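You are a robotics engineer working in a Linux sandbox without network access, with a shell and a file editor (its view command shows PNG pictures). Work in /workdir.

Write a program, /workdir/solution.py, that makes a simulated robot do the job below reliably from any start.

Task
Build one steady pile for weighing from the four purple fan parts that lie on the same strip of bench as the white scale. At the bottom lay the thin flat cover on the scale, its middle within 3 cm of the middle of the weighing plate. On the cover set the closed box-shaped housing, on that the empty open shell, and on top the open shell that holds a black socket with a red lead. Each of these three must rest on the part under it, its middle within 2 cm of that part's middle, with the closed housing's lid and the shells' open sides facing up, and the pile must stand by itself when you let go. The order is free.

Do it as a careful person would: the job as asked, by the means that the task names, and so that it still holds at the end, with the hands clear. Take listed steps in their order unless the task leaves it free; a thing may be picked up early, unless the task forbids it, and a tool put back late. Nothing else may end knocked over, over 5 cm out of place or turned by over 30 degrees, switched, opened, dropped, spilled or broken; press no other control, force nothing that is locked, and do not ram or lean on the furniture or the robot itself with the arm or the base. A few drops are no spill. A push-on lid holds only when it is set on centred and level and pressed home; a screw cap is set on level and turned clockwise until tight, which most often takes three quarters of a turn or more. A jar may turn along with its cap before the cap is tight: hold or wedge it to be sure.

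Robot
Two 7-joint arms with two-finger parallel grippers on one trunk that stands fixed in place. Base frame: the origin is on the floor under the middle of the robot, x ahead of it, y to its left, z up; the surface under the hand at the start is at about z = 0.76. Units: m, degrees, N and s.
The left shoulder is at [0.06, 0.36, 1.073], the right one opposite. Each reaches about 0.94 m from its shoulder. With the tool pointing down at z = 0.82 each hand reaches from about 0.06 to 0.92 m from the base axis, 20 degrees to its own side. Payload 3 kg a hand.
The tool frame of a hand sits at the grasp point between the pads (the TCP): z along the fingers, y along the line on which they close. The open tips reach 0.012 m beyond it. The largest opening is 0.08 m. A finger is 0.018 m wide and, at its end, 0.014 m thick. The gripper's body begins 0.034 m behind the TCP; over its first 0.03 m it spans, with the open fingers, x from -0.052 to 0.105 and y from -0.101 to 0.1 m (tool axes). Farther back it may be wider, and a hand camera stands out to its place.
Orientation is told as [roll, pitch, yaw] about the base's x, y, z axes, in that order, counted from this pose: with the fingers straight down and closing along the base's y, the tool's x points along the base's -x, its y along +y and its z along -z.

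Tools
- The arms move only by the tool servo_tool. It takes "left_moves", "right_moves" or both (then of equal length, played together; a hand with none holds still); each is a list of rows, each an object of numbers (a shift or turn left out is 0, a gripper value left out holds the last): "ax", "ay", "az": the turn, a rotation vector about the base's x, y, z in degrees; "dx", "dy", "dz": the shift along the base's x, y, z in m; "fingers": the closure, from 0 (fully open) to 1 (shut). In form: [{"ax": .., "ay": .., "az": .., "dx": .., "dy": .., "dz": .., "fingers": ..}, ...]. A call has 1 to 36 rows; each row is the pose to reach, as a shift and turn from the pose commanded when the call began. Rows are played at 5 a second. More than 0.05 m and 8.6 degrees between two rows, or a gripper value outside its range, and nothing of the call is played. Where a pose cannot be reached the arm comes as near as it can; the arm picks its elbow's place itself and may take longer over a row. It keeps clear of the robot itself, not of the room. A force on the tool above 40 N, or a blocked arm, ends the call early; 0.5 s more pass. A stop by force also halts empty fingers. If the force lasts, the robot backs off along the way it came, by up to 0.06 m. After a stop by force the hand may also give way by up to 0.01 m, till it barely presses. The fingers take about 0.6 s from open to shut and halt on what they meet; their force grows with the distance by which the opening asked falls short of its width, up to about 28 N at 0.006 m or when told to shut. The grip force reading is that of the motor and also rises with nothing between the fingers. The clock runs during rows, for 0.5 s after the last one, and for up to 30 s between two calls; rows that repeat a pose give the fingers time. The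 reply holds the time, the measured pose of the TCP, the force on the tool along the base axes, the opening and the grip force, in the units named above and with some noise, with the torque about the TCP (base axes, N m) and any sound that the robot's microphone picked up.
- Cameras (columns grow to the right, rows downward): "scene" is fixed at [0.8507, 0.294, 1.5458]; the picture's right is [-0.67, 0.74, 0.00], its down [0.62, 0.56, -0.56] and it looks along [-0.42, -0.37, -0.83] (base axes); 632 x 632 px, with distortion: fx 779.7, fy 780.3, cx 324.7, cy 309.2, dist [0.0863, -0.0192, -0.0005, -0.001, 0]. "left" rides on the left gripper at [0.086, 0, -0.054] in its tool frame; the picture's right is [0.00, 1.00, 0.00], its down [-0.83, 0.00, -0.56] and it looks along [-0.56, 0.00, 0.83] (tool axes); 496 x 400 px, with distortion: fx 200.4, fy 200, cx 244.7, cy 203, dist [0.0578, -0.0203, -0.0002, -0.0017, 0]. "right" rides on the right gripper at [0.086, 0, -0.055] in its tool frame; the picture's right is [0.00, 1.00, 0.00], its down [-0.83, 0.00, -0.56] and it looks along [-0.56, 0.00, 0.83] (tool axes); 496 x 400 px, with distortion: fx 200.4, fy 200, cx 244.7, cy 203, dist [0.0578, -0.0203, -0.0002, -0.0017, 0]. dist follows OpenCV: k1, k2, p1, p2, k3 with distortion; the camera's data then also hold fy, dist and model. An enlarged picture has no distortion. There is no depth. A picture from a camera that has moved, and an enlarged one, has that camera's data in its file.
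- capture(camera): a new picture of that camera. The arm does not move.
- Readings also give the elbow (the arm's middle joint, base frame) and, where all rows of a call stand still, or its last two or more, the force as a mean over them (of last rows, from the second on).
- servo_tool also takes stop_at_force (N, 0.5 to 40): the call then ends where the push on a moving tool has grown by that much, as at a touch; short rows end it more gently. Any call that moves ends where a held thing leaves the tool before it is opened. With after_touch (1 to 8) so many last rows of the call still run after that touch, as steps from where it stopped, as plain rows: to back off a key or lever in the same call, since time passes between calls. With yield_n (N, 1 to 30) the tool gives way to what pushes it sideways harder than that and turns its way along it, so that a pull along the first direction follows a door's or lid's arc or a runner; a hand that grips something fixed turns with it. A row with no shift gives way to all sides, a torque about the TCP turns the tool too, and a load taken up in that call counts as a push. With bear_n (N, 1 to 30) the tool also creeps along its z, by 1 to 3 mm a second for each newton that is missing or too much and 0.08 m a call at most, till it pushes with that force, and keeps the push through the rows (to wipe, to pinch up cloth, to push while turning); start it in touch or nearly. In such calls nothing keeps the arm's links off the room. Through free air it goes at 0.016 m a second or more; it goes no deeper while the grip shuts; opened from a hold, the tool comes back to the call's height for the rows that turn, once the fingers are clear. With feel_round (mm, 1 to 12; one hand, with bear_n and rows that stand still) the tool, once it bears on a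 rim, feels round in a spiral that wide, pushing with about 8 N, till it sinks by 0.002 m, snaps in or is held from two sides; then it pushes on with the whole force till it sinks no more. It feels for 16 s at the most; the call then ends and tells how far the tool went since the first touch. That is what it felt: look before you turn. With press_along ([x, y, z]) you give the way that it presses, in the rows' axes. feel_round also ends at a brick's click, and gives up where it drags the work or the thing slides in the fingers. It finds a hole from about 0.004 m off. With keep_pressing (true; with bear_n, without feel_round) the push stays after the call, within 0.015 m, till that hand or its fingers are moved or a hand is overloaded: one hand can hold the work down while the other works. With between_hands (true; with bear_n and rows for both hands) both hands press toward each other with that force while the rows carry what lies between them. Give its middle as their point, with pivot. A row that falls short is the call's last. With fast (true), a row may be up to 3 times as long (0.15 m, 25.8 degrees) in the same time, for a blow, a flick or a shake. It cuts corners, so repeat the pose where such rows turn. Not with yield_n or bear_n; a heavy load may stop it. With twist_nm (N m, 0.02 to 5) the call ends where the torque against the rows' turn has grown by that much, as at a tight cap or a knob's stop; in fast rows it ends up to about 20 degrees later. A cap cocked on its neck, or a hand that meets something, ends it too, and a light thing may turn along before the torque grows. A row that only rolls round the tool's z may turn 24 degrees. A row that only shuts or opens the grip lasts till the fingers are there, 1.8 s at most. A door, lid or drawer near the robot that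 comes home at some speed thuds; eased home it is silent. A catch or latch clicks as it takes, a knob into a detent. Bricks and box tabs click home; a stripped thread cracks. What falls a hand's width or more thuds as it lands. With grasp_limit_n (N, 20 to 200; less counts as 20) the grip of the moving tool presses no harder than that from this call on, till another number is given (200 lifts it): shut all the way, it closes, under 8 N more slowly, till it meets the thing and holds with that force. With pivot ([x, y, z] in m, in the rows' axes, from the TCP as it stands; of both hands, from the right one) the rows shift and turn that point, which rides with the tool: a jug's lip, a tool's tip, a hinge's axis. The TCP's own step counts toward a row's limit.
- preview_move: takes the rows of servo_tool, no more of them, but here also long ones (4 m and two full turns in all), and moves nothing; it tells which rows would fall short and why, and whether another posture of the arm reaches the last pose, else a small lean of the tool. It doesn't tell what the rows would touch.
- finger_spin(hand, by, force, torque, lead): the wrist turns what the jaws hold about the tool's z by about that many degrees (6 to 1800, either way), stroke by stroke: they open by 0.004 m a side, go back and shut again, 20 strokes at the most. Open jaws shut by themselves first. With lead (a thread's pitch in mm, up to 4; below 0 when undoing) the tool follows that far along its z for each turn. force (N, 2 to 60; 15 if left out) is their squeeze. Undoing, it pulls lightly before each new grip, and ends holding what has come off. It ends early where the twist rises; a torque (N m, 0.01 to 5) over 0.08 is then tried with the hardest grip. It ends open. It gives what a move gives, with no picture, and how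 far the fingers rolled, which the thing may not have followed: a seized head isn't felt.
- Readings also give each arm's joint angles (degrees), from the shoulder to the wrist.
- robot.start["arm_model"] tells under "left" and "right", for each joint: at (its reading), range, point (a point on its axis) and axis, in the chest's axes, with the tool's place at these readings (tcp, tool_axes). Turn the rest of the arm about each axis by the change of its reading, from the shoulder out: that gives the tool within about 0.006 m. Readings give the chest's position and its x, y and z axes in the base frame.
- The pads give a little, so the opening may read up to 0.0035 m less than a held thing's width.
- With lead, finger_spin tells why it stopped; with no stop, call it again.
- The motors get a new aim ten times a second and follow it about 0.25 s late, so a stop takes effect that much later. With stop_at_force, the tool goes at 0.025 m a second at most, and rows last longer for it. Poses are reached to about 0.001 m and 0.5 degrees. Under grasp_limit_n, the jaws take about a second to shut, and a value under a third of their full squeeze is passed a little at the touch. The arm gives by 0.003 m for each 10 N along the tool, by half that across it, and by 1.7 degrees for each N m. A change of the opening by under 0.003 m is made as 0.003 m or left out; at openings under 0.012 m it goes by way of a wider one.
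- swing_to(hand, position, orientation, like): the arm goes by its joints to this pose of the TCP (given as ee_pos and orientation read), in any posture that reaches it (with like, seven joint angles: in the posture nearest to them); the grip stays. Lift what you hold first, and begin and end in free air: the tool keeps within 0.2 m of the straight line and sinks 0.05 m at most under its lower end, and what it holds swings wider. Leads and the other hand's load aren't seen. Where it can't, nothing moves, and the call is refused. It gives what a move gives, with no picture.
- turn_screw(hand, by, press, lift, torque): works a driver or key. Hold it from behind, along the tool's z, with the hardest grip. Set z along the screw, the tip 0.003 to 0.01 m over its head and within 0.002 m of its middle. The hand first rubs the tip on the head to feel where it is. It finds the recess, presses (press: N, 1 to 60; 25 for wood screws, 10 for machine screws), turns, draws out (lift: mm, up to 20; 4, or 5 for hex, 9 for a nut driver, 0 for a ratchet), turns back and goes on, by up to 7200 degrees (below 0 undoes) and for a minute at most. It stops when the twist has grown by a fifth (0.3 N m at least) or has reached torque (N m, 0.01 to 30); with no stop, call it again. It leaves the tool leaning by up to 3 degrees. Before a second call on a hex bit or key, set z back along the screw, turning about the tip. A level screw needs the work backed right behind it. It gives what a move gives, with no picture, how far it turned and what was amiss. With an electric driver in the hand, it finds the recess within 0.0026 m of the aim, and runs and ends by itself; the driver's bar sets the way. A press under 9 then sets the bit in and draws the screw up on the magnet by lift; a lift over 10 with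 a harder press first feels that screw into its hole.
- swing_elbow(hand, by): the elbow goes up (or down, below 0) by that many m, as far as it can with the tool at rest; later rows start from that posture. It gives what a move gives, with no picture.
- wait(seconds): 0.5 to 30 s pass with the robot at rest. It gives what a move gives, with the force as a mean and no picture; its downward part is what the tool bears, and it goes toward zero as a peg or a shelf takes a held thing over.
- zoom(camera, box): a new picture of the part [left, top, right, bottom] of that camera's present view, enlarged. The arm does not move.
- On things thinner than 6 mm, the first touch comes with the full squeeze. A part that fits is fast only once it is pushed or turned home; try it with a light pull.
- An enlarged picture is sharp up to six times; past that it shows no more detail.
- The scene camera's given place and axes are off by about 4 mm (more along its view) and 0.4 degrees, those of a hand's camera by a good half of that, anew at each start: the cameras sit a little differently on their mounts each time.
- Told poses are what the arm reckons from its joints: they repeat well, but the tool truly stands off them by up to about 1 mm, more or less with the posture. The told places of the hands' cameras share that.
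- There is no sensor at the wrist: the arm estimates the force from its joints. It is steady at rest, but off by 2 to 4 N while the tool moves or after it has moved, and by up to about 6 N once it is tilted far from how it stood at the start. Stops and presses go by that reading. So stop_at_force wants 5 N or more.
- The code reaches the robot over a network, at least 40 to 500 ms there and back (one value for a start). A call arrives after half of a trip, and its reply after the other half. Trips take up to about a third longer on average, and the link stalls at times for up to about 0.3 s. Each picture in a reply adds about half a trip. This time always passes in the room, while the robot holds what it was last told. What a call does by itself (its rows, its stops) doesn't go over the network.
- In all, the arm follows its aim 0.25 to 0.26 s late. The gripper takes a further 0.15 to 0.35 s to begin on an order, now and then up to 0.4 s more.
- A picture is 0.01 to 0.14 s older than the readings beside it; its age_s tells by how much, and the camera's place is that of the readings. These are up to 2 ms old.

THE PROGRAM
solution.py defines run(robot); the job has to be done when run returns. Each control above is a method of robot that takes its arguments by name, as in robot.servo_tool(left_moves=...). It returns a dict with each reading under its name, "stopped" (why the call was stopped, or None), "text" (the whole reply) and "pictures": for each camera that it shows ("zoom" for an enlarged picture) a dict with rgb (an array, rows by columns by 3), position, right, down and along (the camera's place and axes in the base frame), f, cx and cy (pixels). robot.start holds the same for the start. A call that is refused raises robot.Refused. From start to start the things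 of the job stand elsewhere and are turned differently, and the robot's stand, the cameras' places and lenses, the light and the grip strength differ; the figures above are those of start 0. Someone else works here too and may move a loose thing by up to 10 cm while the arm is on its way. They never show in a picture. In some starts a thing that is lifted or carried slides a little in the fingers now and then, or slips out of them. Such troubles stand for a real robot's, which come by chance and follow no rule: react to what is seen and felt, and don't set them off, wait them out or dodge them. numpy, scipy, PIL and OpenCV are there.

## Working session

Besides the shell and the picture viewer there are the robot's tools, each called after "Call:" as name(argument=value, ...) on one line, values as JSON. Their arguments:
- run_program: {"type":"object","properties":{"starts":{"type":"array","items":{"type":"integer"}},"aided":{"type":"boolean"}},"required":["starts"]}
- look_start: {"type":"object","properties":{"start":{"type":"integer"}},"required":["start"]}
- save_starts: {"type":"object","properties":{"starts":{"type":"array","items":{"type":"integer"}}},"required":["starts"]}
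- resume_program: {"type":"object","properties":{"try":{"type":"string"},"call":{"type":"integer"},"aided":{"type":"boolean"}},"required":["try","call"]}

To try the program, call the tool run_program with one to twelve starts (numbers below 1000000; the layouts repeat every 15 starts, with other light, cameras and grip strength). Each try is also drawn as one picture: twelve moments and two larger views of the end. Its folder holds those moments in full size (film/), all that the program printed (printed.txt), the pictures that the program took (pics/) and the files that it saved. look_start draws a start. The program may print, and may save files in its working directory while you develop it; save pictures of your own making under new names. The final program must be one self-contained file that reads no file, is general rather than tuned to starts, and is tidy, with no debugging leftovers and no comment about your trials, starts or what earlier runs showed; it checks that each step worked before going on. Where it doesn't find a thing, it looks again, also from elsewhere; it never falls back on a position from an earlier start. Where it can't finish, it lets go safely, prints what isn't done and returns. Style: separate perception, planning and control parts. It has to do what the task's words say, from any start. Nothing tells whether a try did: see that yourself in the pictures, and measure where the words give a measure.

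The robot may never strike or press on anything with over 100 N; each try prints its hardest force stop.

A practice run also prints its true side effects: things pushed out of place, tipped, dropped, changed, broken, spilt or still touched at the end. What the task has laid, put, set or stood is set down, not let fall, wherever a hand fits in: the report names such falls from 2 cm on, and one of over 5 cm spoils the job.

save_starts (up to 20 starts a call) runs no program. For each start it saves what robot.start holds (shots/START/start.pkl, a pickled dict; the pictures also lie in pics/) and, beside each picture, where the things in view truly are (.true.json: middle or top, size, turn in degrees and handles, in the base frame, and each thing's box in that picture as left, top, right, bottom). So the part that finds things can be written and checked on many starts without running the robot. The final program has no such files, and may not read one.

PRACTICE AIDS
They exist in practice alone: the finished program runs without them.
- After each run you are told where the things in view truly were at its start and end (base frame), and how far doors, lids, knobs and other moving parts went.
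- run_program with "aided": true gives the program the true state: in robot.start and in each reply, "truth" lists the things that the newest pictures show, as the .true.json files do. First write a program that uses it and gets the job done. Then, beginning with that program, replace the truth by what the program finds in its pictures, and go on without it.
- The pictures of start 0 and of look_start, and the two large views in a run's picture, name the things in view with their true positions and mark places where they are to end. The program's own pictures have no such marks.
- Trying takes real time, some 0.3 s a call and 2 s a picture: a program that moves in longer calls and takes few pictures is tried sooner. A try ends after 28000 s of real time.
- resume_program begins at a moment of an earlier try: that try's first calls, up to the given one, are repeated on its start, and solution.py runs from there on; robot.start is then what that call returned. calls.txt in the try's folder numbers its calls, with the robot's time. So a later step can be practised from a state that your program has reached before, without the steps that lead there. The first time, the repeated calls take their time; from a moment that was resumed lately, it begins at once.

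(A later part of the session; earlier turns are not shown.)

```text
truly, at the end (base frame, m): fan cover middle [0.663, -0.101, 0.781], turned 0.0 degrees; kitchen scale pan top [0.662, -0.1, 0.778], turned 90.0 degrees; closed fan shell middle [0.664, -0.1, 0.798], turned -180.0 degrees; fan shell middle [0.665, -0.1, 0.831], turned 180.0 degrees; fan cover middle [0.666, -0.1, 0.814], turned -180.0 degrees; wired fan shell middle [0.667, -0.1, 0.858], turned 90.0 degrees; charging socket middle [0.667, -0.076, 0.85], turned 90.0 degrees; small button middle [0.681, -0.08, 0.848], turned 90.0 degrees; socket lead middle [0.668, -0.102, 0.863], turned to -80.1 degrees (shut 0.0, open 105.0); kitchen scale tare button middle [0.766, -0.045, 0.779], slid to -0.0 (shut 0.0, open 0.002); kitchen scale middle [0.68, -0.1, 0.769], turned 90.0 degrees; belt speed dial middle [0.664, 0.365, 0.827], turned to 0.0 degrees (shut -60.0, open 60.0); marker pen middle [0.715, -0.52, 0.769], turned 90.0 degrees; belt direction switch middle [0.734, 0.362, 0.827], turned to 0.0 degrees (shut 0.0, open 60.0); belt mains switch middle [0.734, 0.428, 0.827], turned to 60.0 degrees (shut 0.0, open 60.0)
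truly, parts that move: socket lead turns from 0 (shut) to 105 (open) degrees: -80 at the start, -80.1 to -80 on the way, -80.1 at the end; belt speed dial turns from -60 (shut) to 60 (open) degrees: 0 at the start, 0 to 0 on the way, 0 at the end; belt direction switch turns from 0 (shut) to 60 (open) degrees: 0 at the start, 0 to 0 on the way, 0 at the end; kitchen scale tare button slides from 0 (shut) to 2 (open) mm: -0 at the start, -0 to -0 on the way, -0 at the end; belt mains switch turns from 0 (shut) to 60 (open) degrees: 60 at the start, 60 to 60 on the way, 60 at the end; belt stop button slides from 0 (shut) to 4 (open) mm: -0 at the start, -0 to -0 on the way, -0 at the end; belt start button slides from 0 (shut) to 4 (open) mm: -0 at the start, -0 to -0 on the way, -0 at the end
The pile stands on the scale.

start 304: the program ran to its end; ended at 227 s after 103 calls; force stops 0; side effects: none; picture: runs/034_start304/film.png
truly, at the start (base frame, m): fan cover middle [0.597, 0.131, 0.763], turned 90.0 degrees; kitchen scale pan top [0.612, -0.05, 0.778], turned 90.0 degrees; closed fan shell middle [0.685, -0.22, 0.774], turned 90.0 degrees; fan shell middle [0.685, 0.12, 0.774], turned 90.0 degrees; fan cover middle [0.685, -0.221, 0.79], turned 90.0 degrees; wired fan shell middle [0.585, -0.31, 0.774], turned 90.0 degrees; socket lead middle [0.586, -0.312, 0.779], turned to -80.0 degrees (shut 0.0, open 105.0); charging socket middle [0.585, -0.286, 0.766], turned 90.0 degrees; small button middle [0.599, -0.29, 0.764], turned 90.0 degrees; kitchen scale middle [0.63, -0.05, 0.769], turned 90.0 degrees; belt speed dial middle [0.614, 0.415, 0.827], turned to 0.0 degrees (shut -60.0, open 60.0); belt direction switch middle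 [0.684, 0.412, 0.827], turned to 0.0 degrees (shut 0.0, open 60.0); kitchen scale tare button middle [0.716, 0.005, 0.779], slid to -0.0 (shut 0.0, open 0.002); marker pen middle [0.665, -0.47, 0.769], turned 90.0 degrees; belt mains switch middle [0.684, 0.478, 0.827], turned to 60.0 degrees (shut 0.0, open 60.0); belt stop button middle [0.618, 0.525, 0.825], slid to -0.0 (shut 0.0, open 0.004)
truly, at the end (base frame, m): fan cover middle [0.614, -0.05, 0.781], turned 0.0 degrees; kitchen scale pan top [0.612, -0.05, 0.778], turned 90.0 degrees; closed fan shell middle [0.612, -0.052, 0.798], turned -180.0 degrees; fan shell middle [0.612, -0.054, 0.831], turned -180.0 degrees; fan cover middle [0.614, -0.052, 0.814], turned -180.0 degrees; wired fan shell middle [0.612, -0.056, 0.858], turned 90.0 degrees; socket lead middle [0.612, -0.058, 0.863], turned to -80.1 degrees (shut 0.0, open 105.0); charging socket middle [0.612, -0.032, 0.85], turned 90.0 degrees; small button middle [0.626, -0.036, 0.848], turned 90.0 degrees; kitchen scale tare button middle [0.716, 0.005, 0.779], slid to -0.0 (shut 0.0, open 0.002); kitchen scale middle [0.63, -0.05, 0.769], turned 90.0 degrees; belt speed dial middle [0.614, 0.415, 0.827], turned to 0.0 degrees (shut -60.0, open 60.0); marker pen middle [0.665, -0.47, 0.769], turned 90.0 degrees; belt direction switch middle [0.684, 0.412, 0.827], turned to 0.0 degrees (shut 0.0, open 60.0); belt mains switch middle [0.684, 0.478, 0.827], turned to 60.0 degrees (shut 0.0, open 60.0)
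truly, parts that move: socket lead turns from 0 (shut) to 105 (open) degrees: -80 at the start, -80.1 to -80 on the way, -80.1 at the end; belt speed dial turns from -60 (shut) to 60 (open) degrees: 0 at the start, 0 to 0 on the way, 0 at the end; belt direction switch turns from 0 (shut) to 60 (open) degrees: 0 at the start, 0 to 0 on the way, 0 at the end; kitchen scale tare button slides from 0 (shut) to 2 (open) mm: -0 at the start, -0 to -0 on the way, -0 at the end; belt mains switch turns from 0 (shut) to 60 (open) degrees: 60 at the start, 60 to 60 on the way, 60 at the end; belt stop button slides from 0 (shut) to 4 (open) mm: -0 at the start, -0 to -0 on the way, -0 at the end
The pile stands on the scale.

start 305: the program ran to its end; ended at 383 s after 168 calls; force stops 0; side effects: none; picture: runs/034_start305/film.png
truly, at the start (base frame, m): fan cover middle [0.527, 0.247, 0.763], turned 90.0 degrees; kitchen scale pan top [0.612, -0.05, 0.778], turned 90.0 degrees; closed fan shell middle [0.685, -0.22, 0.774], turned 90.0 degrees; fan shell middle [0.685, 0.12, 0.774], turned 90.0 degrees; fan cover middle [0.685, -0.222, 0.79], turned 90.0 degrees; wired fan shell middle [0.585, -0.31, 0.774], turned 90.0 degrees; socket lead middle [0.586, -0.312, 0.779], turned to -80.0 degrees (shut 0.0, open 105.0); charging socket middle [0.585, -0.287, 0.766], turned 90.0 degrees; small button middle [0.599, -0.291, 0.764], turned 90.0 degrees; belt speed dial middle [0.614, 0.415, 0.827], turned to 0.0 degrees (shut -60.0, open 60.0); belt direction switch middle [0.684, 0.412, 0.827], turned to 0.0 degrees (shut 0.0, open 60.0); kitchen scale tare button middle [0.716, 0.005, 0.779], slid to -0.0 (shut 0.0, open 0.002); kitchen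 scale middle [0.63, -0.05, 0.769], turned 90.0 degrees; belt mains switch middle [0.684, 0.478, 0.827], turned to 60.0 degrees (shut 0.0, open 60.0); marker pen middle [0.665, -0.47, 0.769], turned 90.0 degrees; belt stop button middle [0.618, 0.525, 0.825], slid to -0.0 (shut 0.0, open 0.004)
truly, at the end (base frame, m): fan cover middle [0.616, -0.048, 0.781], turned -1.0 degrees; kitchen scale pan top [0.612, -0.05, 0.778], turned 90.0 degrees; closed fan shell middle [0.616, -0.048, 0.798], turned 179.0 degrees; fan shell middle [0.616, -0.047, 0.831], turned 179.0 degrees; fan cover middle [0.617, -0.048, 0.814], turned 179.0 degrees; wired fan shell middle [0.615, -0.049, 0.858], turned 89.0 degrees; charging socket middle [0.616, -0.025, 0.85], turned 89.0 degrees; small button middle [0.629, -0.029, 0.848], turned 89.0 degrees; socket lead middle [0.616, -0.052, 0.857], turned to -92.4 degrees (shut 0.0, open 105.0); kitchen scale tare button middle [0.716, 0.005, 0.779], slid to -0.0 (shut 0.0, open 0.002); kitchen scale middle [0.63, -0.05, 0.769], turned 90.0 degrees; belt speed dial middle [0.614, 0.415, 0.827], turned to 0.0 degrees (shut -60.0, open 60.0); marker pen middle [0.665, -0.47, 0.769], turned 90.0 degrees; belt direction switch middle [0.684, 0.412, 0.827], turned to 0.0 degrees (shut 0.0, open 60.0); belt mains switch middle [0.684, 0.478, 0.827], turned to 60.0 degrees (shut 0.0, open 60.0); belt stop button middle [0.618, 0.525, 0.825], slid to -0.0 (shut 0.0, open 0.004)
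truly, parts that move: socket lead turns from 0 (shut) to 105 (open) degrees: -80 at the start, -92.4 to -80 on the way, -92.4 at the end; belt speed dial turns from -60 (shut) to 60 (open) degrees: 0 at the start, 0 to 0 on the way, 0 at the end; belt direction switch turns from 0 (shut) to 60 (open) degrees: 0 at the start, 0 to 0 on the way, 0 at the end; kitchen scale tare button slides from 0 (shut) to 2 (open) mm: -0 at the start, -0 to -0 on the way, -0 at the end; belt mains switch turns from 0 (shut) to 60 (open) degrees: 60 at the start, 60 to 60 on the way, 60 at the end; belt stop button slides from 0 (shut) to 4 (open) mm: -0 at the start, -0 to -0 on the way, -0 at the end; belt start button slides from 0 (shut) to 4 (open) mm: -0 at the start, -0 to -0 on the way, -0 at the end
Setback: the empty shell is not where it was
Setback: the wired shell slipped out of the fingers
Setback: a move was stopped: stopped in row 7 (right hand): the held thing left the tool; the commanded pose is now the measured one
The pile stands on the scale.

start 306: the program ran to its end; ended at 301 s after 117 calls; force stops 0; side effects: none; picture: runs/034_start306/film.png
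truly, at the start (base frame, m): fan cover middle [0.496, 0.149, 0.763], turned 90.0 degrees; kitchen scale pan top [0.562, 0.0, 0.778], turned 90.0 degrees; closed fan shell middle [0.635, -0.17, 0.774], turned 90.0 degrees; fan shell middle [0.635, 0.17, 0.774], turned 90.0 degrees; fan cover middle [0.635, -0.172, 0.79], turned 90.0 degrees; wired fan shell middle [0.535, -0.26, 0.774], turned 90.0 degrees; socket lead middle [0.536, -0.262, 0.779], turned to -80.0 degrees (shut 0.0, open 105.0); charging socket middle [0.535, -0.237, 0.766], turned 90.0 degrees; small button middle [0.549, -0.241, 0.764], turned 90.0 degrees; kitchen scale middle [0.58, 0.0, 0.769], turned 90.0 degrees; belt speed dial middle [0.564, 0.465, 0.827], turned to 0.0 degrees (shut -60.0, open 60.0); belt direction switch middle [0.634, 0.462, 0.827], turned to 0.0 degrees (shut 0.0, open 60.0); kitchen scale tare button middle [0.666, 0.055, 0.779], slid to -0.0 (shut 0.0, open 0.002); marker pen middle [0.615, -0.42, 0.769], turned 90.0 degrees; belt mains switch middle [0.634, 0.528, 0.827], turned to 60.0 degrees (shut 0.0, open 60.0); belt stop button middle [0.568, 0.575, 0.825], slid to -0.0 (shut 0.0, open 0.004)
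truly, at the end (base frame, m): fan cover middle [0.568, -0.002, 0.781], turned 0.0 degrees; kitchen scale pan top [0.562, 0.0, 0.778], turned 90.0 degrees; closed fan shell middle [0.57, -0.003, 0.798], turned 180.0 degrees; fan shell middle [0.571, -0.002, 0.831], turned 180.0 degrees; fan cover middle [0.571, -0.003, 0.814], turned 180.0 degrees; wired fan shell middle [0.572, -0.003, 0.858], turned 90.0 degrees; charging socket middle [0.572, 0.021, 0.85], turned 90.0 degrees; socket lead middle [0.572, -0.005, 0.863], turned to -80.1 degrees (shut 0.0, open 105.0); small button middle [0.585, 0.017, 0.848], turned 90.0 degrees; kitchen scale tare button middle [0.666, 0.055, 0.779], slid to -0.0 (shut 0.0, open 0.002); kitchen scale middle [0.58, 0.0, 0.769], turned 90.0 degrees; belt speed dial middle [0.564, 0.465, 0.827], turned to 0.0 degrees (shut -60.0, open 60.0); marker pen middle [0.615, -0.42, 0.769], turned 90.0 degrees; belt direction switch middle [0.634, 0.462, 0.827], turned to 0.0 degrees (shut 0.0, open 60.0); belt mains switch middle [0.634, 0.528, 0.827], turned to 60.0 degrees (shut 0.0, open 60.0); belt stop button middle [0.568, 0.575, 0.825], slid to -0.0 (shut 0.0, open 0.004)
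truly, parts that move: socket lead turns from 0 (shut) to 105 (open) degrees: -80 at the start, -80.1 to -80 on the way, -80.1 at the end; belt speed dial turns from -60 (shut) to 60 (open) degrees: 0 at the start, 0 to 0 on the way, 0 at the end; belt direction switch turns from 0 (shut) to 60 (open) degrees: 0 at the start, 0 to 0 on the way, 0 at the end; kitchen scale tare button slides from 0 (shut) to 2 (open) mm: -0 at the start, -0 to -0 on the way, -0 at the end; belt mains switch turns from 0 (shut) to 60 (open) degrees: 60 at the start, 60 to 60 on the way, 60 at the end; belt stop button slides from 0 (shut) to 4 (open) mm: -0 at the start, -0 to -0 on the way, -0 at the end; belt start button slides from 0 (shut) to 4 (open) mm: -0 at the start, -0 to -0 on the way, -0 at the end
Setback: the empty shell is not where it was
The pile stands on the scale.

start 307: the program ran to its end; ended at 292 s after 145 calls; force stops 0; side effects: none; picture: runs/034_start307/film.png
truly, at the start (base frame, m): fan cover middle [0.528, 0.287, 0.763], turned 90.0 degrees; kitchen scale pan top [0.612, 0.0, 0.778], turned 90.0 degrees; closed fan shell middle [0.685, -0.17, 0.774], turned 90.0 degrees; fan shell middle [0.685, 0.17, 0.774], turned 90.0 degrees; fan cover middle [0.685, -0.171, 0.79], turned 90.0 degrees; wired fan shell middle [0.585, -0.26, 0.774], turned 90.0 degrees; socket lead middle [0.586, -0.262, 0.779], turned to -80.0 degrees (shut 0.0, open 105.0); charging socket middle [0.585, -0.236, 0.766], turned 90.0 degrees; small button middle [0.599, -0.24, 0.764], turned 90.0 degrees; belt speed dial middle [0.614, 0.465, 0.827], turned to 0.0 degrees (shut -60.0, open 60.0); belt direction switch middle [0.684, 0.462,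 0.827], turned to 0.0 degrees (shut 0.0, open 60.0); kitchen scale middle [0.63, 0.0, 0.769], turned 90.0 degrees; belt mains switch middle [0.684, 0.528, 0.827], turned to 60.0 degrees (shut 0.0, open 60.0); belt stop button middle [0.618, 0.575, 0.825], slid to -0.0 (shut 0.0, open 0.004); kitchen scale tare button middle [0.716, 0.055, 0.779], slid to -0.0 (shut 0.0, open 0.002); marker pen middle [0.665, -0.42, 0.769], turned 90.0 degrees
truly, at the end (base frame, m): fan cover middle [0.618, 0.001, 0.781], turned 0.0 degrees; kitchen scale pan top [0.613, -0.002, 0.778], turned 91.0 degrees; closed fan shell middle [0.62, 0.0, 0.798], turned -180.0 degrees; fan shell middle [0.62, 0.0, 0.831], turned 180.0 degrees; fan cover middle [0.621, 0.0, 0.814], turned -180.0 degrees; wired fan shell middle [0.62, 0.0, 0.858], turned 90.0 degrees; charging socket middle [0.62, 0.023, 0.85], turned 90.0 degrees; small button middle [0.633, 0.019, 0.848], turned 90.0 degrees; socket lead middle [0.62, -0.003, 0.863], turned to -80.1 degrees (shut 0.0, open 105.0); kitchen scale tare button middle [0.716, 0.055, 0.779], slid to -0.0 (shut 0.0, open 0.002); kitchen scale middle [0.631, -0.002, 0.769], turned 91.0 degrees; marker pen middle [0.665, -0.42, 0.769], turned 90.0 degrees; belt speed dial middle [0.614, 0.465, 0.827], turned to 0.0 degrees (shut -60.0, open 60.0); belt direction switch middle [0.684, 0.462, 0.827], turned to 0.0 degrees (shut 0.0, open 60.0); belt mains switch middle [0.684, 0.528, 0.827], turned to 60.0 degrees (shut 0.0, open 60.0); belt stop button middle [0.618, 0.575, 0.825], slid to -0.0 (shut 0.0, open 0.004)
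truly, parts that move: socket lead turns from 0 (shut) to 105 (open) degrees: -80 at the start, -80.1 to -80 on the way, -80.1 at the end; belt speed dial turns from -60 (shut) to 60 (open) degrees: 0 at the start, 0 to 0 on the way, 0 at the end; belt direction switch turns from 0 (shut) to 60 (open) degrees: 0 at the start, 0 to 0 on the way, 0 at the end; belt mains switch turns from 0 (shut) to 60 (open) degrees: 60 at the start, 60 to 60 on the way, 60 at the end; belt stop button slides from 0 (shut) to 4 (open) mm: -0 at the start, -0 to -0 on the way, -0 at the end; kitchen scale tare button slides from 0 (shut) to 2 (open) mm: -0 at the start, -0 to -0 on the way, -0 at the end; belt start button slides from 0 (shut) to 4 (open) mm: -0 at the start, -0 to -0 on the way, -0 at the end
Setback: the cover slipped out of the fingers
The pile stands on the scale.

start 308: the program ran to its end; ended at 267 s after 103 calls; force stops 0; side effects: none; picture: runs/034_start308/film.png
truly, at the start (base frame, m): fan cover middle [0.605, 0.18, 0.763], turned 90.0 degrees; kitchen scale pan top [0.612, -0.05, 0.778], turned 90.0 degrees; closed fan shell middle [0.685, -0.22, 0.774], turned 90.0 degrees; fan shell middle [0.685, 0.12, 0.774], turned 90.0 degrees; fan cover middle [0.685, -0.221, 0.79], turned 90.0 degrees; wired fan shell middle [0.585, -0.31, 0.774], turned 90.0 degrees; socket lead middle [0.586, -0.312, 0.779], turned to -80.0 degrees (shut 0.0, open 105.0); charging socket middle [0.585, -0.286, 0.766], turned 90.0 degrees; small button middle [0.599, -0.29, 0.764], turned 90.0 degrees; kitchen scale middle [0.63, -0.05, 0.769], turned 90.0 degrees; kitchen scale tare button middle [0.716, 0.005, 0.779], slid to -0.0 (shut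 0.0, open 0.002); belt speed dial middle [0.614, 0.415, 0.827], turned to 0.0 degrees (shut -60.0, open 60.0); marker pen middle [0.665, -0.47, 0.769], turned 90.0 degrees; belt direction switch middle [0.684, 0.412, 0.827], turned to 0.0 degrees (shut 0.0, open 60.0); belt mains switch middle [0.684, 0.478, 0.827], turned to 60.0 degrees (shut 0.0, open 60.0); belt stop button middle [0.618, 0.525, 0.825], slid to -0.0 (shut 0.0, open 0.004)
truly, at the end (base frame, m): fan cover middle [0.615, -0.051, 0.781], turned 0.0 degrees; kitchen scale pan top [0.612, -0.05, 0.778], turned 90.0 degrees; closed fan shell middle [0.614, -0.051, 0.798], turned -180.0 degrees; fan shell middle [0.614, -0.052, 0.831], turned -179.0 degrees; fan cover middle [0.615, -0.051, 0.814], turned -180.0 degrees; wired fan shell middle [0.614, -0.051, 0.858], turned 91.0 degrees; charging socket middle [0.613, -0.027, 0.85], turned 91.0 degrees; small button middle [0.627, -0.031, 0.848], turned 91.0 degrees; socket lead middle [0.614, -0.053, 0.863], turned to -80.1 degrees (shut 0.0, open 105.0); kitchen scale tare button middle [0.716, 0.005, 0.779], slid to -0.0 (shut 0.0, open 0.002); kitchen scale middle [0.63, -0.05, 0.769], turned 90.0 degrees; belt speed dial middle [0.614, 0.415, 0.827], turned to 0.0 degrees (shut -60.0, open 60.0); marker pen middle [0.665, -0.47, 0.769], turned 90.0 degrees; belt direction switch middle [0.684, 0.412, 0.827], turned to 0.0 degrees (shut 0.0, open 60.0); belt mains switch middle [0.684, 0.478, 0.827], turned to 60.0 degrees (shut 0.0, open 60.0)
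truly, parts that move: socket lead turns from 0 (shut) to 105 (open) degrees: -80 at the start, -80.1 to -80 on the way, -80.1 at the end; kitchen scale tare button slides from 0 (shut) to 2 (open) mm: -0 at the start, -0 to -0 on the way, -0 at the end; belt speed dial turns from -60 (shut) to 60 (open) degrees: 0 at the start, 0 to 0 on the way, 0 at the end; belt direction switch turns from 0 (shut) to 60 (open) degrees: 0 at the start, 0 to 0 on the way, 0 at the end; belt mains switch turns from 0 (shut) to 60 (open) degrees: 60 at the start, 60 to 60 on the way, 60 at the end; belt stop button slides from 0 (shut) to 4 (open) mm: -0 at the start, -0 to -0 on the way, -0 at the end
The pile stands on the scale.

start 309: the program ran to its end; ended at 209 s after 101 calls; force stops 0; side effects: none; picture: runs/034_start309/film.png
truly, at the start (base frame, m): fan cover middle [0.584, 0.304, 0.763], turned 90.0 degrees; kitchen scale pan top [0.612, 0.0, 0.778], turned 90.0 degrees; closed fan shell middle [0.685, -0.17, 0.774], turned 90.0 degrees; fan shell middle [0.685, 0.17, 0.774], turned 90.0 degrees; fan cover middle [0.685, -0.171, 0.79], turned 90.0 degrees; wired fan shell middle [0.585, -0.26, 0.774], turned 90.0 degrees; charging socket middle [0.585, -0.236, 0.766], turned 90.0 degrees; socket lead middle [0.586, -0.262, 0.779], turned to -80.0 degrees (shut 0.0, open 105.0); small button middle [0.599, -0.24, 0.764], turned 90.0 degrees; kitchen scale middle [0.63, 0.0, 0.769], turned 90.0 degrees; belt speed dial middle [0.614, 0.465, 0.827], turned to 0.0 degrees (shut -60.0, open 60.0); belt direction switch middle [0.684, 0.462, 0.827], turned to 0.0 degrees (shut 0.0, open 60.0); kitchen scale tare button middle [0.716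, 0.055, 0.779], slid to -0.0 (shut 0.0, open 0.002); belt mains switch middle [0.684, 0.528, 0.827], turned to 60.0 degrees (shut 0.0, open 60.0); marker pen middle [0.665, -0.42, 0.769], turned 90.0 degrees; belt stop button middle [0.618, 0.575, 0.825], slid to -0.0 (shut 0.0, open 0.004)
truly, at the end (base frame, m): fan cover middle [0.61, -0.004, 0.781], turned 0.0 degrees; kitchen scale pan top [0.612, 0.0, 0.778], turned 90.0 degrees; closed fan shell middle [0.609, -0.004, 0.798], turned 180.0 degrees; fan shell middle [0.607, -0.005, 0.831], turned 180.0 degrees; fan cover middle [0.611, -0.004, 0.814], turned 180.0 degrees; wired fan shell middle [0.607, -0.006, 0.858], turned 90.0 degrees; socket lead middle [0.608, -0.009, 0.863], turned to -80.1 degrees (shut 0.0, open 105.0); charging socket middle [0.607, 0.017, 0.85], turned 90.0 degrees; small button middle [0.621, 0.013, 0.848], turned 90.0 degrees; kitchen scale tare button middle [0.716, 0.055, 0.779], slid to -0.0 (shut 0.0, open 0.002); kitchen scale middle [0.63, 0.0, 0.769], turned 90.0 degrees; belt speed dial middle [0.614, 0.465, 0.827], turned to 0.0 degrees (shut -60.0, open 60.0); marker pen middle [0.665, -0.42, 0.769], turned 90.0 degrees; belt direction switch middle [0.684, 0.462, 0.827], turned to 0.0 degrees (shut 0.0, open 60.0); belt mains switch middle [0.684, 0.528, 0.827], turned to 60.0 degrees (shut 0.0, open 60.0); belt stop button middle [0.618, 0.575, 0.825], slid to -0.0 (shut 0.0, open 0.004)
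truly, parts that move: socket lead turns from 0 (shut) to 105 (open) degrees: -80 at the start, -80.1 to -80 on the way, -80.1 at the end; belt speed dial turns from -60 (shut) to 60 (open) degrees: 0 at the start, 0 to 0 on the way, 0 at the end; belt direction switch turns from 0 (shut) to 60 (open) degrees: 0 at the start, 0 to 0 on the way, 0 at the end; kitchen scale tare button slides from 0 (shut) to 2 (open) mm: -0 at the start, -0 to -0 on the way, -0 at the end; belt mains switch turns from 0 (shut) to 60 (open) degrees: 60 at the start, 60 to 60 on the way, 60 at the end; belt stop button slides from 0 (shut) to 4 (open) mm: -0 at the start, -0 to -0 on the way, -0 at the end; belt start button slides from 0 (shut) to 4 (open) mm: -0 at the start, -0 to -0 on the way, -0 at the end
The pile stands on the scale.

start 310: the program ran to its end; ended at 256 s after 120 calls; force stops 0; side effects: none; picture: runs/034_start310/film.png
truly, at the start (base frame, m): fan cover middle [0.52, 0.121, 0.763], turned 90.0 degrees; kitchen scale pan top [0.612, -0.05, 0.778], turned 90.0 degrees; closed fan shell middle [0.685, -0.22, 0.774], turned 90.0 degrees; fan shell middle [0.685, 0.12, 0.774], turned 90.0 degrees; fan cover middle [0.685, -0.222, 0.79], turned 90.0 degrees; wired fan shell middle [0.585, -0.31, 0.774], turned 90.0 degrees; socket lead middle [0.586, -0.312, 0.779], turned to -80.0 degrees (shut 0.0, open 105.0); charging socket middle [0.585, -0.287, 0.766], turned 90.0 degrees; small button middle [0.599, -0.291, 0.764], turned 90.0 degrees; belt direction switch middle [0.684, 0.412, 0.827], turned to 0.0 degrees (shut 0.0, open 60.0); belt speed dial middle [0.614, 0.415, 0.827], turned to 0.0 degrees (shut -60.0, open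 60.0); kitchen scale tare button middle [0.716, 0.005, 0.779], slid to -0.0 (shut 0.0, open 0.002); kitchen scale middle [0.63, -0.05, 0.769], turned 90.0 degrees; belt mains switch middle [0.684, 0.478, 0.827], turned to 60.0 degrees (shut 0.0, open 60.0); marker pen middle [0.665, -0.47, 0.769], turned 90.0 degrees; belt stop button middle [0.618, 0.525, 0.825], slid to -0.0 (shut 0.0, open 0.004)
truly, at the end (base frame, m): fan cover middle [0.616, -0.049, 0.781], turned 180.0 degrees; kitchen scale pan top [0.612, -0.05, 0.778], turned 90.0 degrees; closed fan shell middle [0.617, -0.05, 0.798], turned -180.0 degrees; fan shell middle [0.618, -0.051, 0.831], turned -179.0 degrees; fan cover middle [0.618, -0.05, 0.814], turned -180.0 degrees; wired fan shell middle [0.617, -0.053, 0.858], turned 91.0 degrees; charging socket middle [0.617, -0.029, 0.85], turned 91.0 degrees; socket lead middle [0.618, -0.055, 0.863], turned to -80.1 degrees (shut 0.0, open 105.0); small button middle [0.631, -0.033, 0.848], turned 91.0 degrees; kitchen scale tare button middle [0.716, 0.005, 0.779], slid to -0.0 (shut 0.0, open 0.002); kitchen scale middle [0.63, -0.05, 0.769], turned 90.0 degrees; belt speed dial middle [0.614, 0.415, 0.827], turned to 0.0 degrees (shut -60.0, open 60.0); marker pen middle [0.665, -0.47, 0.769], turned 90.0 degrees; belt direction switch middle [0.684, 0.412, 0.827], turned to 0.0 degrees (shut 0.0, open 60.0); belt mains switch middle [0.684, 0.478, 0.827], turned to 60.0 degrees (shut 0.0, open 60.0); belt stop button middle [0.618, 0.525, 0.825], slid to -0.0 (shut 0.0, open 0.004)
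truly, parts that move: socket lead turns from 0 (shut) to 105 (open) degrees: -80 at the start, -80.1 to -80 on the way, -80.1 at the end; belt direction switch turns from 0 (shut) to 60 (open) degrees: 0 at the start, 0 to 0 on the way, 0 at the end; belt speed dial turns from -60 (shut) to 60 (open) degrees: 0 at the start, 0 to 0 on the way, 0 at the end; kitchen scale tare button slides from 0 (shut) to 2 (open) mm: -0 at the start, -0 to -0 on the way, -0 at the end; belt mains switch turns from 0 (shut) to 60 (open) degrees: 60 at the start, 60 to 60 on the way, 60 at the end; belt stop button slides from 0 (shut) to 4 (open) mm: -0 at the start, -0 to -0 on the way, -0 at the end
Setback: the empty shell is not where it was
The pile stands on the scale.

start 311: the program ran to its end; ended at 248 s after 102 calls; force stops 0; side effects: none; picture: runs/034_start311/film.png
truly, at the start (base frame, m): fan cover middle [0.524, 0.1, 0.763], turned 90.0 degrees; kitchen scale pan top [0.562, -0.05, 0.778], turned 90.0 degrees; closed fan shell middle [0.635, -0.22, 0.774], turned 90.0 degrees; fan shell middle [0.635, 0.12, 0.774], turned 90.0 degrees; fan cover middle [0.635, -0.222, 0.79], turned 90.0 degrees; wired fan shell middle [0.535, -0.31, 0.774], turned 90.0 degrees; socket lead middle [0.536, -0.312, 0.779], turned to -80.0 degrees (shut 0.0, open 105.0); charging socket middle [0.535, -0.287, 0.766], turned 90.0 degrees; small button middle [0.549, -0.291, 0.764], turned 90.0 degrees; kitchen scale middle [0.58, -0.05, 0.769], turned 90.0 degrees; belt direction switch middle [0.634, 0.412, 0.827], turned to 0.0 degrees (shut 0.0, open 60.0); kitchen scale tare button middle [0.666, 0.005, 0.779], slid to -0.0 (shut 0.0, open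 0.002); belt speed dial middle [0.564, 0.415, 0.827], turned to 0.0 degrees (shut -60.0, open 60.0); marker pen middle [0.615, -0.47, 0.769], turned 90.0 degrees; belt mains switch middle [0.634, 0.478, 0.827], turned to 60.0 degrees (shut 0.0, open 60.0); belt stop button middle [0.568, 0.525, 0.825], slid to -0.0 (shut 0.0, open 0.004)
truly, at the end (base frame, m): fan cover middle [0.565, -0.047, 0.781], turned 180.0 degrees; kitchen scale pan top [0.562, -0.05, 0.778], turned 90.0 degrees; closed fan shell middle [0.566, -0.048, 0.798], turned 180.0 degrees; fan shell middle [0.565, -0.049, 0.831], turned 180.0 degrees; fan cover middle [0.567, -0.048, 0.814], turned 180.0 degrees; wired fan shell middle [0.565, -0.05, 0.858], turned 90.0 degrees; charging socket middle [0.565, -0.027, 0.85], turned 90.0 degrees; socket lead middle [0.566, -0.053, 0.863], turned to -80.1 degrees (shut 0.0, open 105.0); small button middle [0.579, -0.031, 0.848], turned 90.0 degrees; kitchen scale tare button middle [0.666, 0.005, 0.779], slid to -0.0 (shut 0.0, open 0.002); kitchen scale middle [0.58, -0.05, 0.769], turned 90.0 degrees; belt speed dial middle [0.564, 0.415, 0.827], turned to 0.0 degrees (shut -60.0, open 60.0); marker pen middle [0.615, -0.47, 0.769], turned 90.0 degrees; belt direction switch middle [0.634, 0.412, 0.827], turned to 0.0 degrees (shut 0.0, open 60.0); belt mains switch middle [0.634, 0.478, 0.827], turned to 60.0 degrees (shut 0.0, open 60.0); belt stop button middle [0.568, 0.525, 0.825], slid to -0.0 (shut 0.0, open 0.004)
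truly, parts that move: socket lead turns from 0 (shut) to 105 (open) degrees: -80 at the start, -80.1 to -80 on the way, -80.1 at the end; belt direction switch turns from 0 (shut) to 60 (open) degrees: 0 at the start, 0 to 0 on the way, 0 at the end; kitchen scale tare button slides from 0 (shut) to 2 (open) mm: -0 at the start, -0 to -0 on the way, -0 at the end; belt speed dial turns from -60 (shut) to 60 (open) degrees: 0 at the start, 0 to 0 on the way, 0 at the end; belt mains switch turns from 0 (shut) to 60 (open) degrees: 60 at the start, 60 to 60 on the way, 60 at the end; belt stop button slides from 0 (shut) to 4 (open) mm: -0 at the start, -0 to -0 on the way, -0 at the end; belt start button slides from 0 (shut) to 4 (open) mm: -0 at the start, -0 to -0 on the way, -0 at the end
The pile stands on the scale.
```

View /workdir/runs/034_start305/film.png

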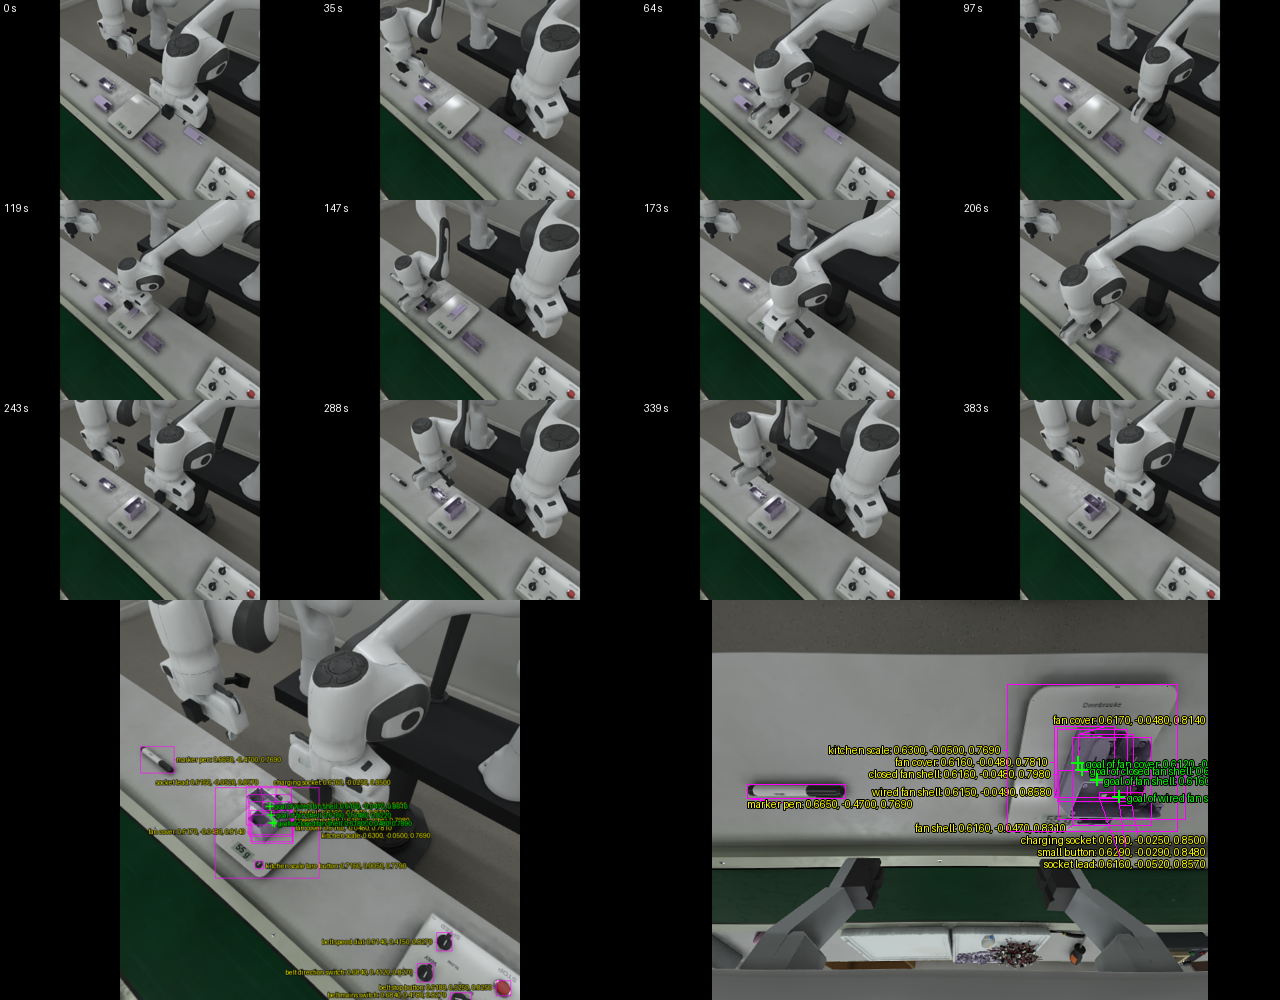

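```bash
cd /workdir; sed -n '108,170p' runs/034_start305/calls.txt | cut -c1-130 | grep -v capture | head -64
```

```text
108 256.4 s servo_tool
109 260.0 s servo_tool
111 262.6 s servo_tool
112 264.8 s servo_tool
113 267.1 s servo_tool
114 268.3 s servo_tool
115 269.8 s servo_tool
116 271.2 s servo_tool
117 274.6 s servo_tool
120 280.1 s servo_tool
121 280.4 s zoom
122 284.2 s servo_tool
123 284.5 s zoom
124 288.2 s servo_tool
125 288.5 s zoom
126 294.0 s servo_tool
127 297.4 s servo_tool
128 300.6 s servo_tool
129 302.2 s servo_tool
130 304.7 s servo_tool
131 307.3 s servo_tool
133 308.9 s servo_tool
134 312.6 s servo_tool
136 315.2 s servo_tool
137 317.3 s servo_tool
138 318.5 s servo_tool
139 320.2 s servo_tool
140 321.6 s servo_tool
141 325.0 s servo_tool
144 330.9 s servo_tool
145 331.2 s zoom
146 334.9 s servo_tool
147 335.2 s zoom
148 339.0 s servo_tool
149 339.3 s zoom
150 345.8 s servo_tool
151 349.2 s servo_tool
152 352.6 s servo_tool
153 354.2 s servo_tool
154 358.0 s servo_tool
156 359.6 s servo_tool
157 363.2 s servo_tool
159 365.8 s servo_tool
160 368.0 s servo_tool
161 370.8 s servo_tool
162 374.4 s servo_tool
163 375.7 s servo_tool
164 377.3 s servo_tool
165 378.9 s servo_tool
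166 382.3 s servo_tool
```

View /workdir/runs/034_start307/film.png

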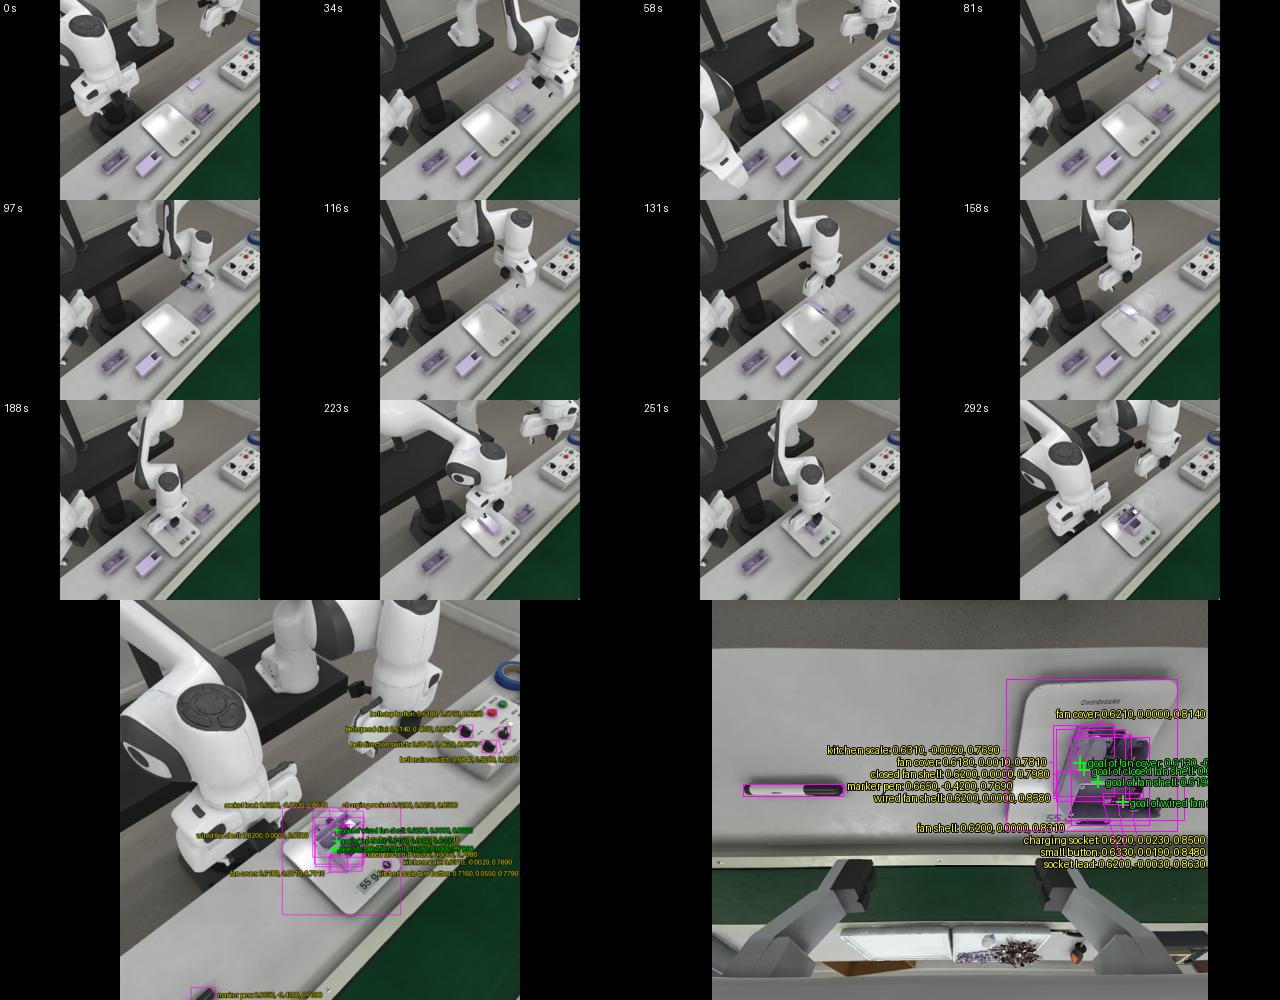

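Call:
run_program(starts=[312,313,314,415,416,417,418,419,420,421,422,423], aided=false)

```text
start 312: the program ran to its end; ended at 269 s after 124 calls; force stops 0; side effects: none; picture: runs/035_start312/film.png
truly, at the start (base frame, m): fan cover middle [0.653, 0.284, 0.763], turned 90.0 degrees; kitchen scale pan top [0.662, 0.0, 0.778], turned 90.0 degrees; closed fan shell middle [0.735, -0.17, 0.774], turned 90.0 degrees; fan shell middle [0.735, 0.17, 0.774], turned 90.0 degrees; fan cover middle [0.735, -0.171, 0.79], turned 90.0 degrees; wired fan shell middle [0.635, -0.26, 0.774], turned 90.0 degrees; socket lead middle [0.636, -0.262, 0.779], turned to -80.0 degrees (shut 0.0, open 105.0); charging socket middle [0.635, -0.236, 0.766], turned 90.0 degrees; small button middle [0.649, -0.24, 0.764], turned 90.0 degrees; kitchen scale middle [0.68, 0.0, 0.769], turned 90.0 degrees; belt speed dial middle [0.664, 0.465, 0.827], turned to 0.0 degrees (shut -60.0, open 60.0); belt direction switch middle [0.734, 0.462, 0.827], turned to 0.0 degrees (shut 0.0, open 60.0); kitchen scale tare button middle [0.766, 0.055, 0.779], slid to -0.0 (shut 0.0, open 0.002); belt mains switch middle [0.734, 0.528, 0.827], turned to 60.0 degrees (shut 0.0, open 60.0); marker pen middle [0.715, -0.42, 0.769], turned 90.0 degrees; belt stop button middle [0.668, 0.575, 0.825], slid to -0.0 (shut 0.0, open 0.004)
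truly, at the end (base frame, m): fan cover middle [0.663, 0.005, 0.781], turned 0.0 degrees; kitchen scale pan top [0.662, 0.0, 0.778], turned 90.0 degrees; closed fan shell middle [0.663, 0.003, 0.798], turned -180.0 degrees; fan shell middle [0.664, 0.002, 0.831], turned -180.0 degrees; fan cover middle [0.665, 0.003, 0.814], turned -180.0 degrees; wired fan shell middle [0.663, -0.001, 0.858], turned 91.0 degrees; charging socket middle [0.663, 0.022, 0.85], turned 91.0 degrees; socket lead middle [0.664, -0.004, 0.863], turned to -80.1 degrees (shut 0.0, open 105.0); small button middle [0.677, 0.019, 0.848], turned 91.0 degrees; kitchen scale tare button middle [0.766, 0.055, 0.779], slid to -0.0 (shut 0.0, open 0.002); kitchen scale middle [0.68, 0.0, 0.769], turned 90.0 degrees; belt speed dial middle [0.664, 0.465, 0.827], turned to 0.0 degrees (shut -60.0, open 60.0); marker pen middle [0.715, -0.42, 0.769], turned 90.0 degrees; belt direction switch middle [0.734, 0.462, 0.827], turned to 0.0 degrees (shut 0.0, open 60.0); belt mains switch middle [0.734, 0.528, 0.827], turned to 60.0 degrees (shut 0.0, open 60.0)
truly, parts that move: socket lead turns from 0 (shut) to 105 (open) degrees: -80 at the start, -80.1 to -80 on the way, -80.1 at the end; belt speed dial turns from -60 (shut) to 60 (open) degrees: 0 at the start, 0 to 0 on the way, 0 at the end; belt direction switch turns from 0 (shut) to 60 (open) degrees: 0 at the start, 0 to 0 on the way, 0 at the end; kitchen scale tare button slides from 0 (shut) to 2 (open) mm: -0 at the start, -0 to -0 on the way, -0 at the end; belt mains switch turns from 0 (shut) to 60 (open) degrees: 60 at the start, 60 to 60 on the way, 60 at the end; belt stop button slides from 0 (shut) to 4 (open) mm: -0 at the start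, -0 to -0 on the way, -0 at the end
Setback: the empty shell slipped out of the fingers
The pile stands on the scale.

start 313: the program ran to its end; ended at 216 s after 104 calls; force stops 0; side effects: none; picture: runs/035_start313/film.png
truly, at the start (base frame, m): fan cover middle [0.523, 0.113, 0.763], turned 90.0 degrees; kitchen scale pan top [0.612, -0.05, 0.778], turned 90.0 degrees; closed fan shell middle [0.685, -0.22, 0.774], turned 90.0 degrees; fan shell middle [0.685, 0.12, 0.774], turned 90.0 degrees; fan cover middle [0.685, -0.221, 0.79], turned 90.0 degrees; wired fan shell middle [0.585, -0.31, 0.774], turned 90.0 degrees; socket lead middle [0.586, -0.312, 0.779], turned to -80.0 degrees (shut 0.0, open 105.0); charging socket middle [0.585, -0.286, 0.766], turned 90.0 degrees; small button middle [0.599, -0.29, 0.764], turned 90.0 degrees; belt speed dial middle [0.614, 0.415, 0.827], turned to 0.0 degrees (shut -60.0, open 60.0); kitchen scale tare button middle [0.716, 0.005, 0.779], slid to -0.0 (shut 0.0, open 0.002); belt direction switch middle [0.684, 0.412, 0.827], turned to 0.0 degrees (shut 0.0, open 60.0); kitchen scale middle [0.63, -0.05, 0.769], turned 90.0 degrees; marker pen middle [0.665, -0.47, 0.769], turned 90.0 degrees; belt mains switch middle [0.684, 0.478, 0.827], turned to 60.0 degrees (shut 0.0, open 60.0)
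truly, at the end (base frame, m): fan cover middle [0.614, -0.05, 0.781], turned -180.0 degrees; kitchen scale pan top [0.612, -0.05, 0.778], turned 90.0 degrees; closed fan shell middle [0.615, -0.05, 0.798], turned -180.0 degrees; fan shell middle [0.616, -0.05, 0.831], turned -179.0 degrees; fan cover middle [0.616, -0.05, 0.814], turned -180.0 degrees; wired fan shell middle [0.615, -0.052, 0.858], turned 91.0 degrees; charging socket middle [0.614, -0.028, 0.85], turned 91.0 degrees; socket lead middle [0.615, -0.054, 0.863], turned to -80.1 degrees (shut 0.0, open 105.0); small button middle [0.628, -0.032, 0.848], turned 91.0 degrees; kitchen scale tare button middle [0.716, 0.005, 0.779], slid to -0.0 (shut 0.0, open 0.002); kitchen scale middle [0.63, -0.05, 0.769], turned 90.0 degrees; belt speed dial middle [0.614, 0.415, 0.827], turned to 0.0 degrees (shut -60.0, open 60.0); marker pen middle [0.665, -0.47, 0.769], turned 90.0 degrees; belt direction switch middle [0.684, 0.412, 0.827], turned to 0.0 degrees (shut 0.0, open 60.0); belt mains switch middle [0.684, 0.478, 0.827], turned to 60.0 degrees (shut 0.0, open 60.0)
truly, parts that move: socket lead turns from 0 (shut) to 105 (open) degrees: -80 at the start, -80.1 to -80 on the way, -80.1 at the end; belt speed dial turns from -60 (shut) to 60 (open) degrees: 0 at the start, 0 to 0 on the way, 0 at the end; kitchen scale tare button slides from 0 (shut) to 2 (open) mm: -0 at the start, -0 to -0 on the way, -0 at the end; belt direction switch turns from 0 (shut) to 60 (open) degrees: 0 at the start, 0 to 0 on the way, 0 at the end; belt mains switch turns from 0 (shut) to 60 (open) degrees: 60 at the start, 60 to 60 on the way, 60 at the end
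The pile stands on the scale.

start 314: the program ran to its end; ended at 258 s after 118 calls; force stops 0; side effects: none; picture: runs/035_start314/film.png
truly, at the start (base frame, m): fan cover middle [0.506, 0.18, 0.763], turned 90.0 degrees; kitchen scale pan top [0.562, -0.05, 0.778], turned 90.0 degrees; closed fan shell middle [0.635, -0.22, 0.774], turned 90.0 degrees; fan shell middle [0.635, 0.12, 0.774], turned 90.0 degrees; fan cover middle [0.635, -0.221, 0.79], turned 90.0 degrees; wired fan shell middle [0.535, -0.31, 0.774], turned 90.0 degrees; belt direction switch middle [0.634, 0.412, 0.827], turned to 0.0 degrees (shut 0.0, open 60.0); socket lead middle [0.536, -0.312, 0.779], turned to -80.0 degrees (shut 0.0, open 105.0); belt speed dial middle [0.564, 0.415, 0.827], turned to 0.0 degrees (shut -60.0, open 60.0); charging socket middle [0.535, -0.286, 0.766], turned 90.0 degrees; small button middle [0.549, -0.29, 0.764], turned 90.0 degrees; kitchen scale tare button middle [0.666, 0.005, 0.779], slid to -0.0 (shut 0.0, open 0.002); marker pen middle [0.615, -0.47, 0.769], turned 90.0 degrees; belt mains switch middle [0.634, 0.478, 0.827], turned to 60.0 degrees (shut 0.0, open 60.0); kitchen scale middle [0.58, -0.05, 0.769], turned 90.0 degrees; belt stop button middle [0.568, 0.525, 0.825], slid to -0.0 (shut 0.0, open 0.004)
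truly, at the end (base frame, m): fan cover middle [0.566, -0.05, 0.781], turned 0.0 degrees; kitchen scale pan top [0.562, -0.05, 0.778], turned 90.0 degrees; closed fan shell middle [0.567, -0.051, 0.798], turned -180.0 degrees; fan shell middle [0.567, -0.051, 0.831], turned -179.0 degrees; fan cover middle [0.569, -0.051, 0.814], turned -180.0 degrees; wired fan shell middle [0.567, -0.052, 0.858], turned 90.0 degrees; charging socket middle [0.567, -0.028, 0.85], turned 90.0 degrees; socket lead middle [0.568, -0.054, 0.863], turned to -80.1 degrees (shut 0.0, open 105.0); small button middle [0.581, -0.032, 0.848], turned 90.0 degrees; kitchen scale tare button middle [0.666, 0.005, 0.779], slid to -0.0 (shut 0.0, open 0.002); kitchen scale middle [0.58, -0.05, 0.769], turned 90.0 degrees; belt speed dial middle [0.564, 0.415, 0.827], turned to 0.0 degrees (shut -60.0, open 60.0); marker pen middle [0.615, -0.47, 0.769], turned 90.0 degrees; belt direction switch middle [0.634, 0.412, 0.827], turned to 0.0 degrees (shut 0.0, open 60.0); belt mains switch middle [0.634, 0.478, 0.827], turned to 60.0 degrees (shut 0.0, open 60.0); belt stop button middle [0.568, 0.525, 0.825], slid to -0.0 (shut 0.0, open 0.004)
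truly, parts that move: belt direction switch turns from 0 (shut) to 60 (open) degrees: 0 at the start, 0 to 0 on the way, 0 at the end; socket lead turns from 0 (shut) to 105 (open) degrees: -80 at the start, -80.1 to -80 on the way, -80.1 at the end; belt speed dial turns from -60 (shut) to 60 (open) degrees: 0 at the start, 0 to 0 on the way, 0 at the end; kitchen scale tare button slides from 0 (shut) to 2 (open) mm: -0 at the start, -0 to -0 on the way, -0 at the end; belt mains switch turns from 0 (shut) to 60 (open) degrees: 60 at the start, 60 to 60 on the way, 60 at the end; belt stop button slides from 0 (shut) to 4 (open) mm: -0 at the start, -0 to -0 on the way, -0 at the end; belt start button slides from 0 (shut) to 4 (open) mm: -0 at the start, -0 to -0 on the way, -0 at the end
Setback: the empty shell is not where it was
The pile stands on the scale.

start 415: the program ran to its end; ended at 272 s after 121 calls; force stops 0; side effects: none; picture: runs/035_start415/film.png
truly, at the start (base frame, m): fan cover middle [0.52, 0.121, 0.763], turned 90.0 degrees; kitchen scale pan top [0.612, -0.05, 0.778], turned 90.0 degrees; closed fan shell middle [0.685, -0.22, 0.774], turned 90.0 degrees; fan shell middle [0.685, 0.12, 0.774], turned 90.0 degrees; fan cover middle [0.685, -0.222, 0.79], turned 90.0 degrees; wired fan shell middle [0.585, -0.31, 0.774], turned 90.0 degrees; belt speed dial middle [0.614, 0.415, 0.827], turned to 0.0 degrees (shut -60.0, open 60.0); socket lead middle [0.586, -0.312, 0.779], turned to -80.0 degrees (shut 0.0, open 105.0); belt direction switch middle [0.684, 0.412, 0.827], turned to 0.0 degrees (shut 0.0, open 60.0); small button middle [0.599, -0.291, 0.764], turned 90.0 degrees; belt mains switch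 middle [0.684, 0.478, 0.827], turned to 60.0 degrees (shut 0.0, open 60.0); belt stop button middle [0.618, 0.525, 0.825], slid to -0.0 (shut 0.0, open 0.004); kitchen scale tare button middle [0.716, 0.005, 0.779], slid to -0.0 (shut 0.0, open 0.002); kitchen scale middle [0.63, -0.05, 0.769], turned 90.0 degrees; marker pen middle [0.665, -0.47, 0.769], turned 90.0 degrees; belt start button middle [0.618, 0.575, 0.825], slid to -0.0 (shut 0.0, open 0.004)
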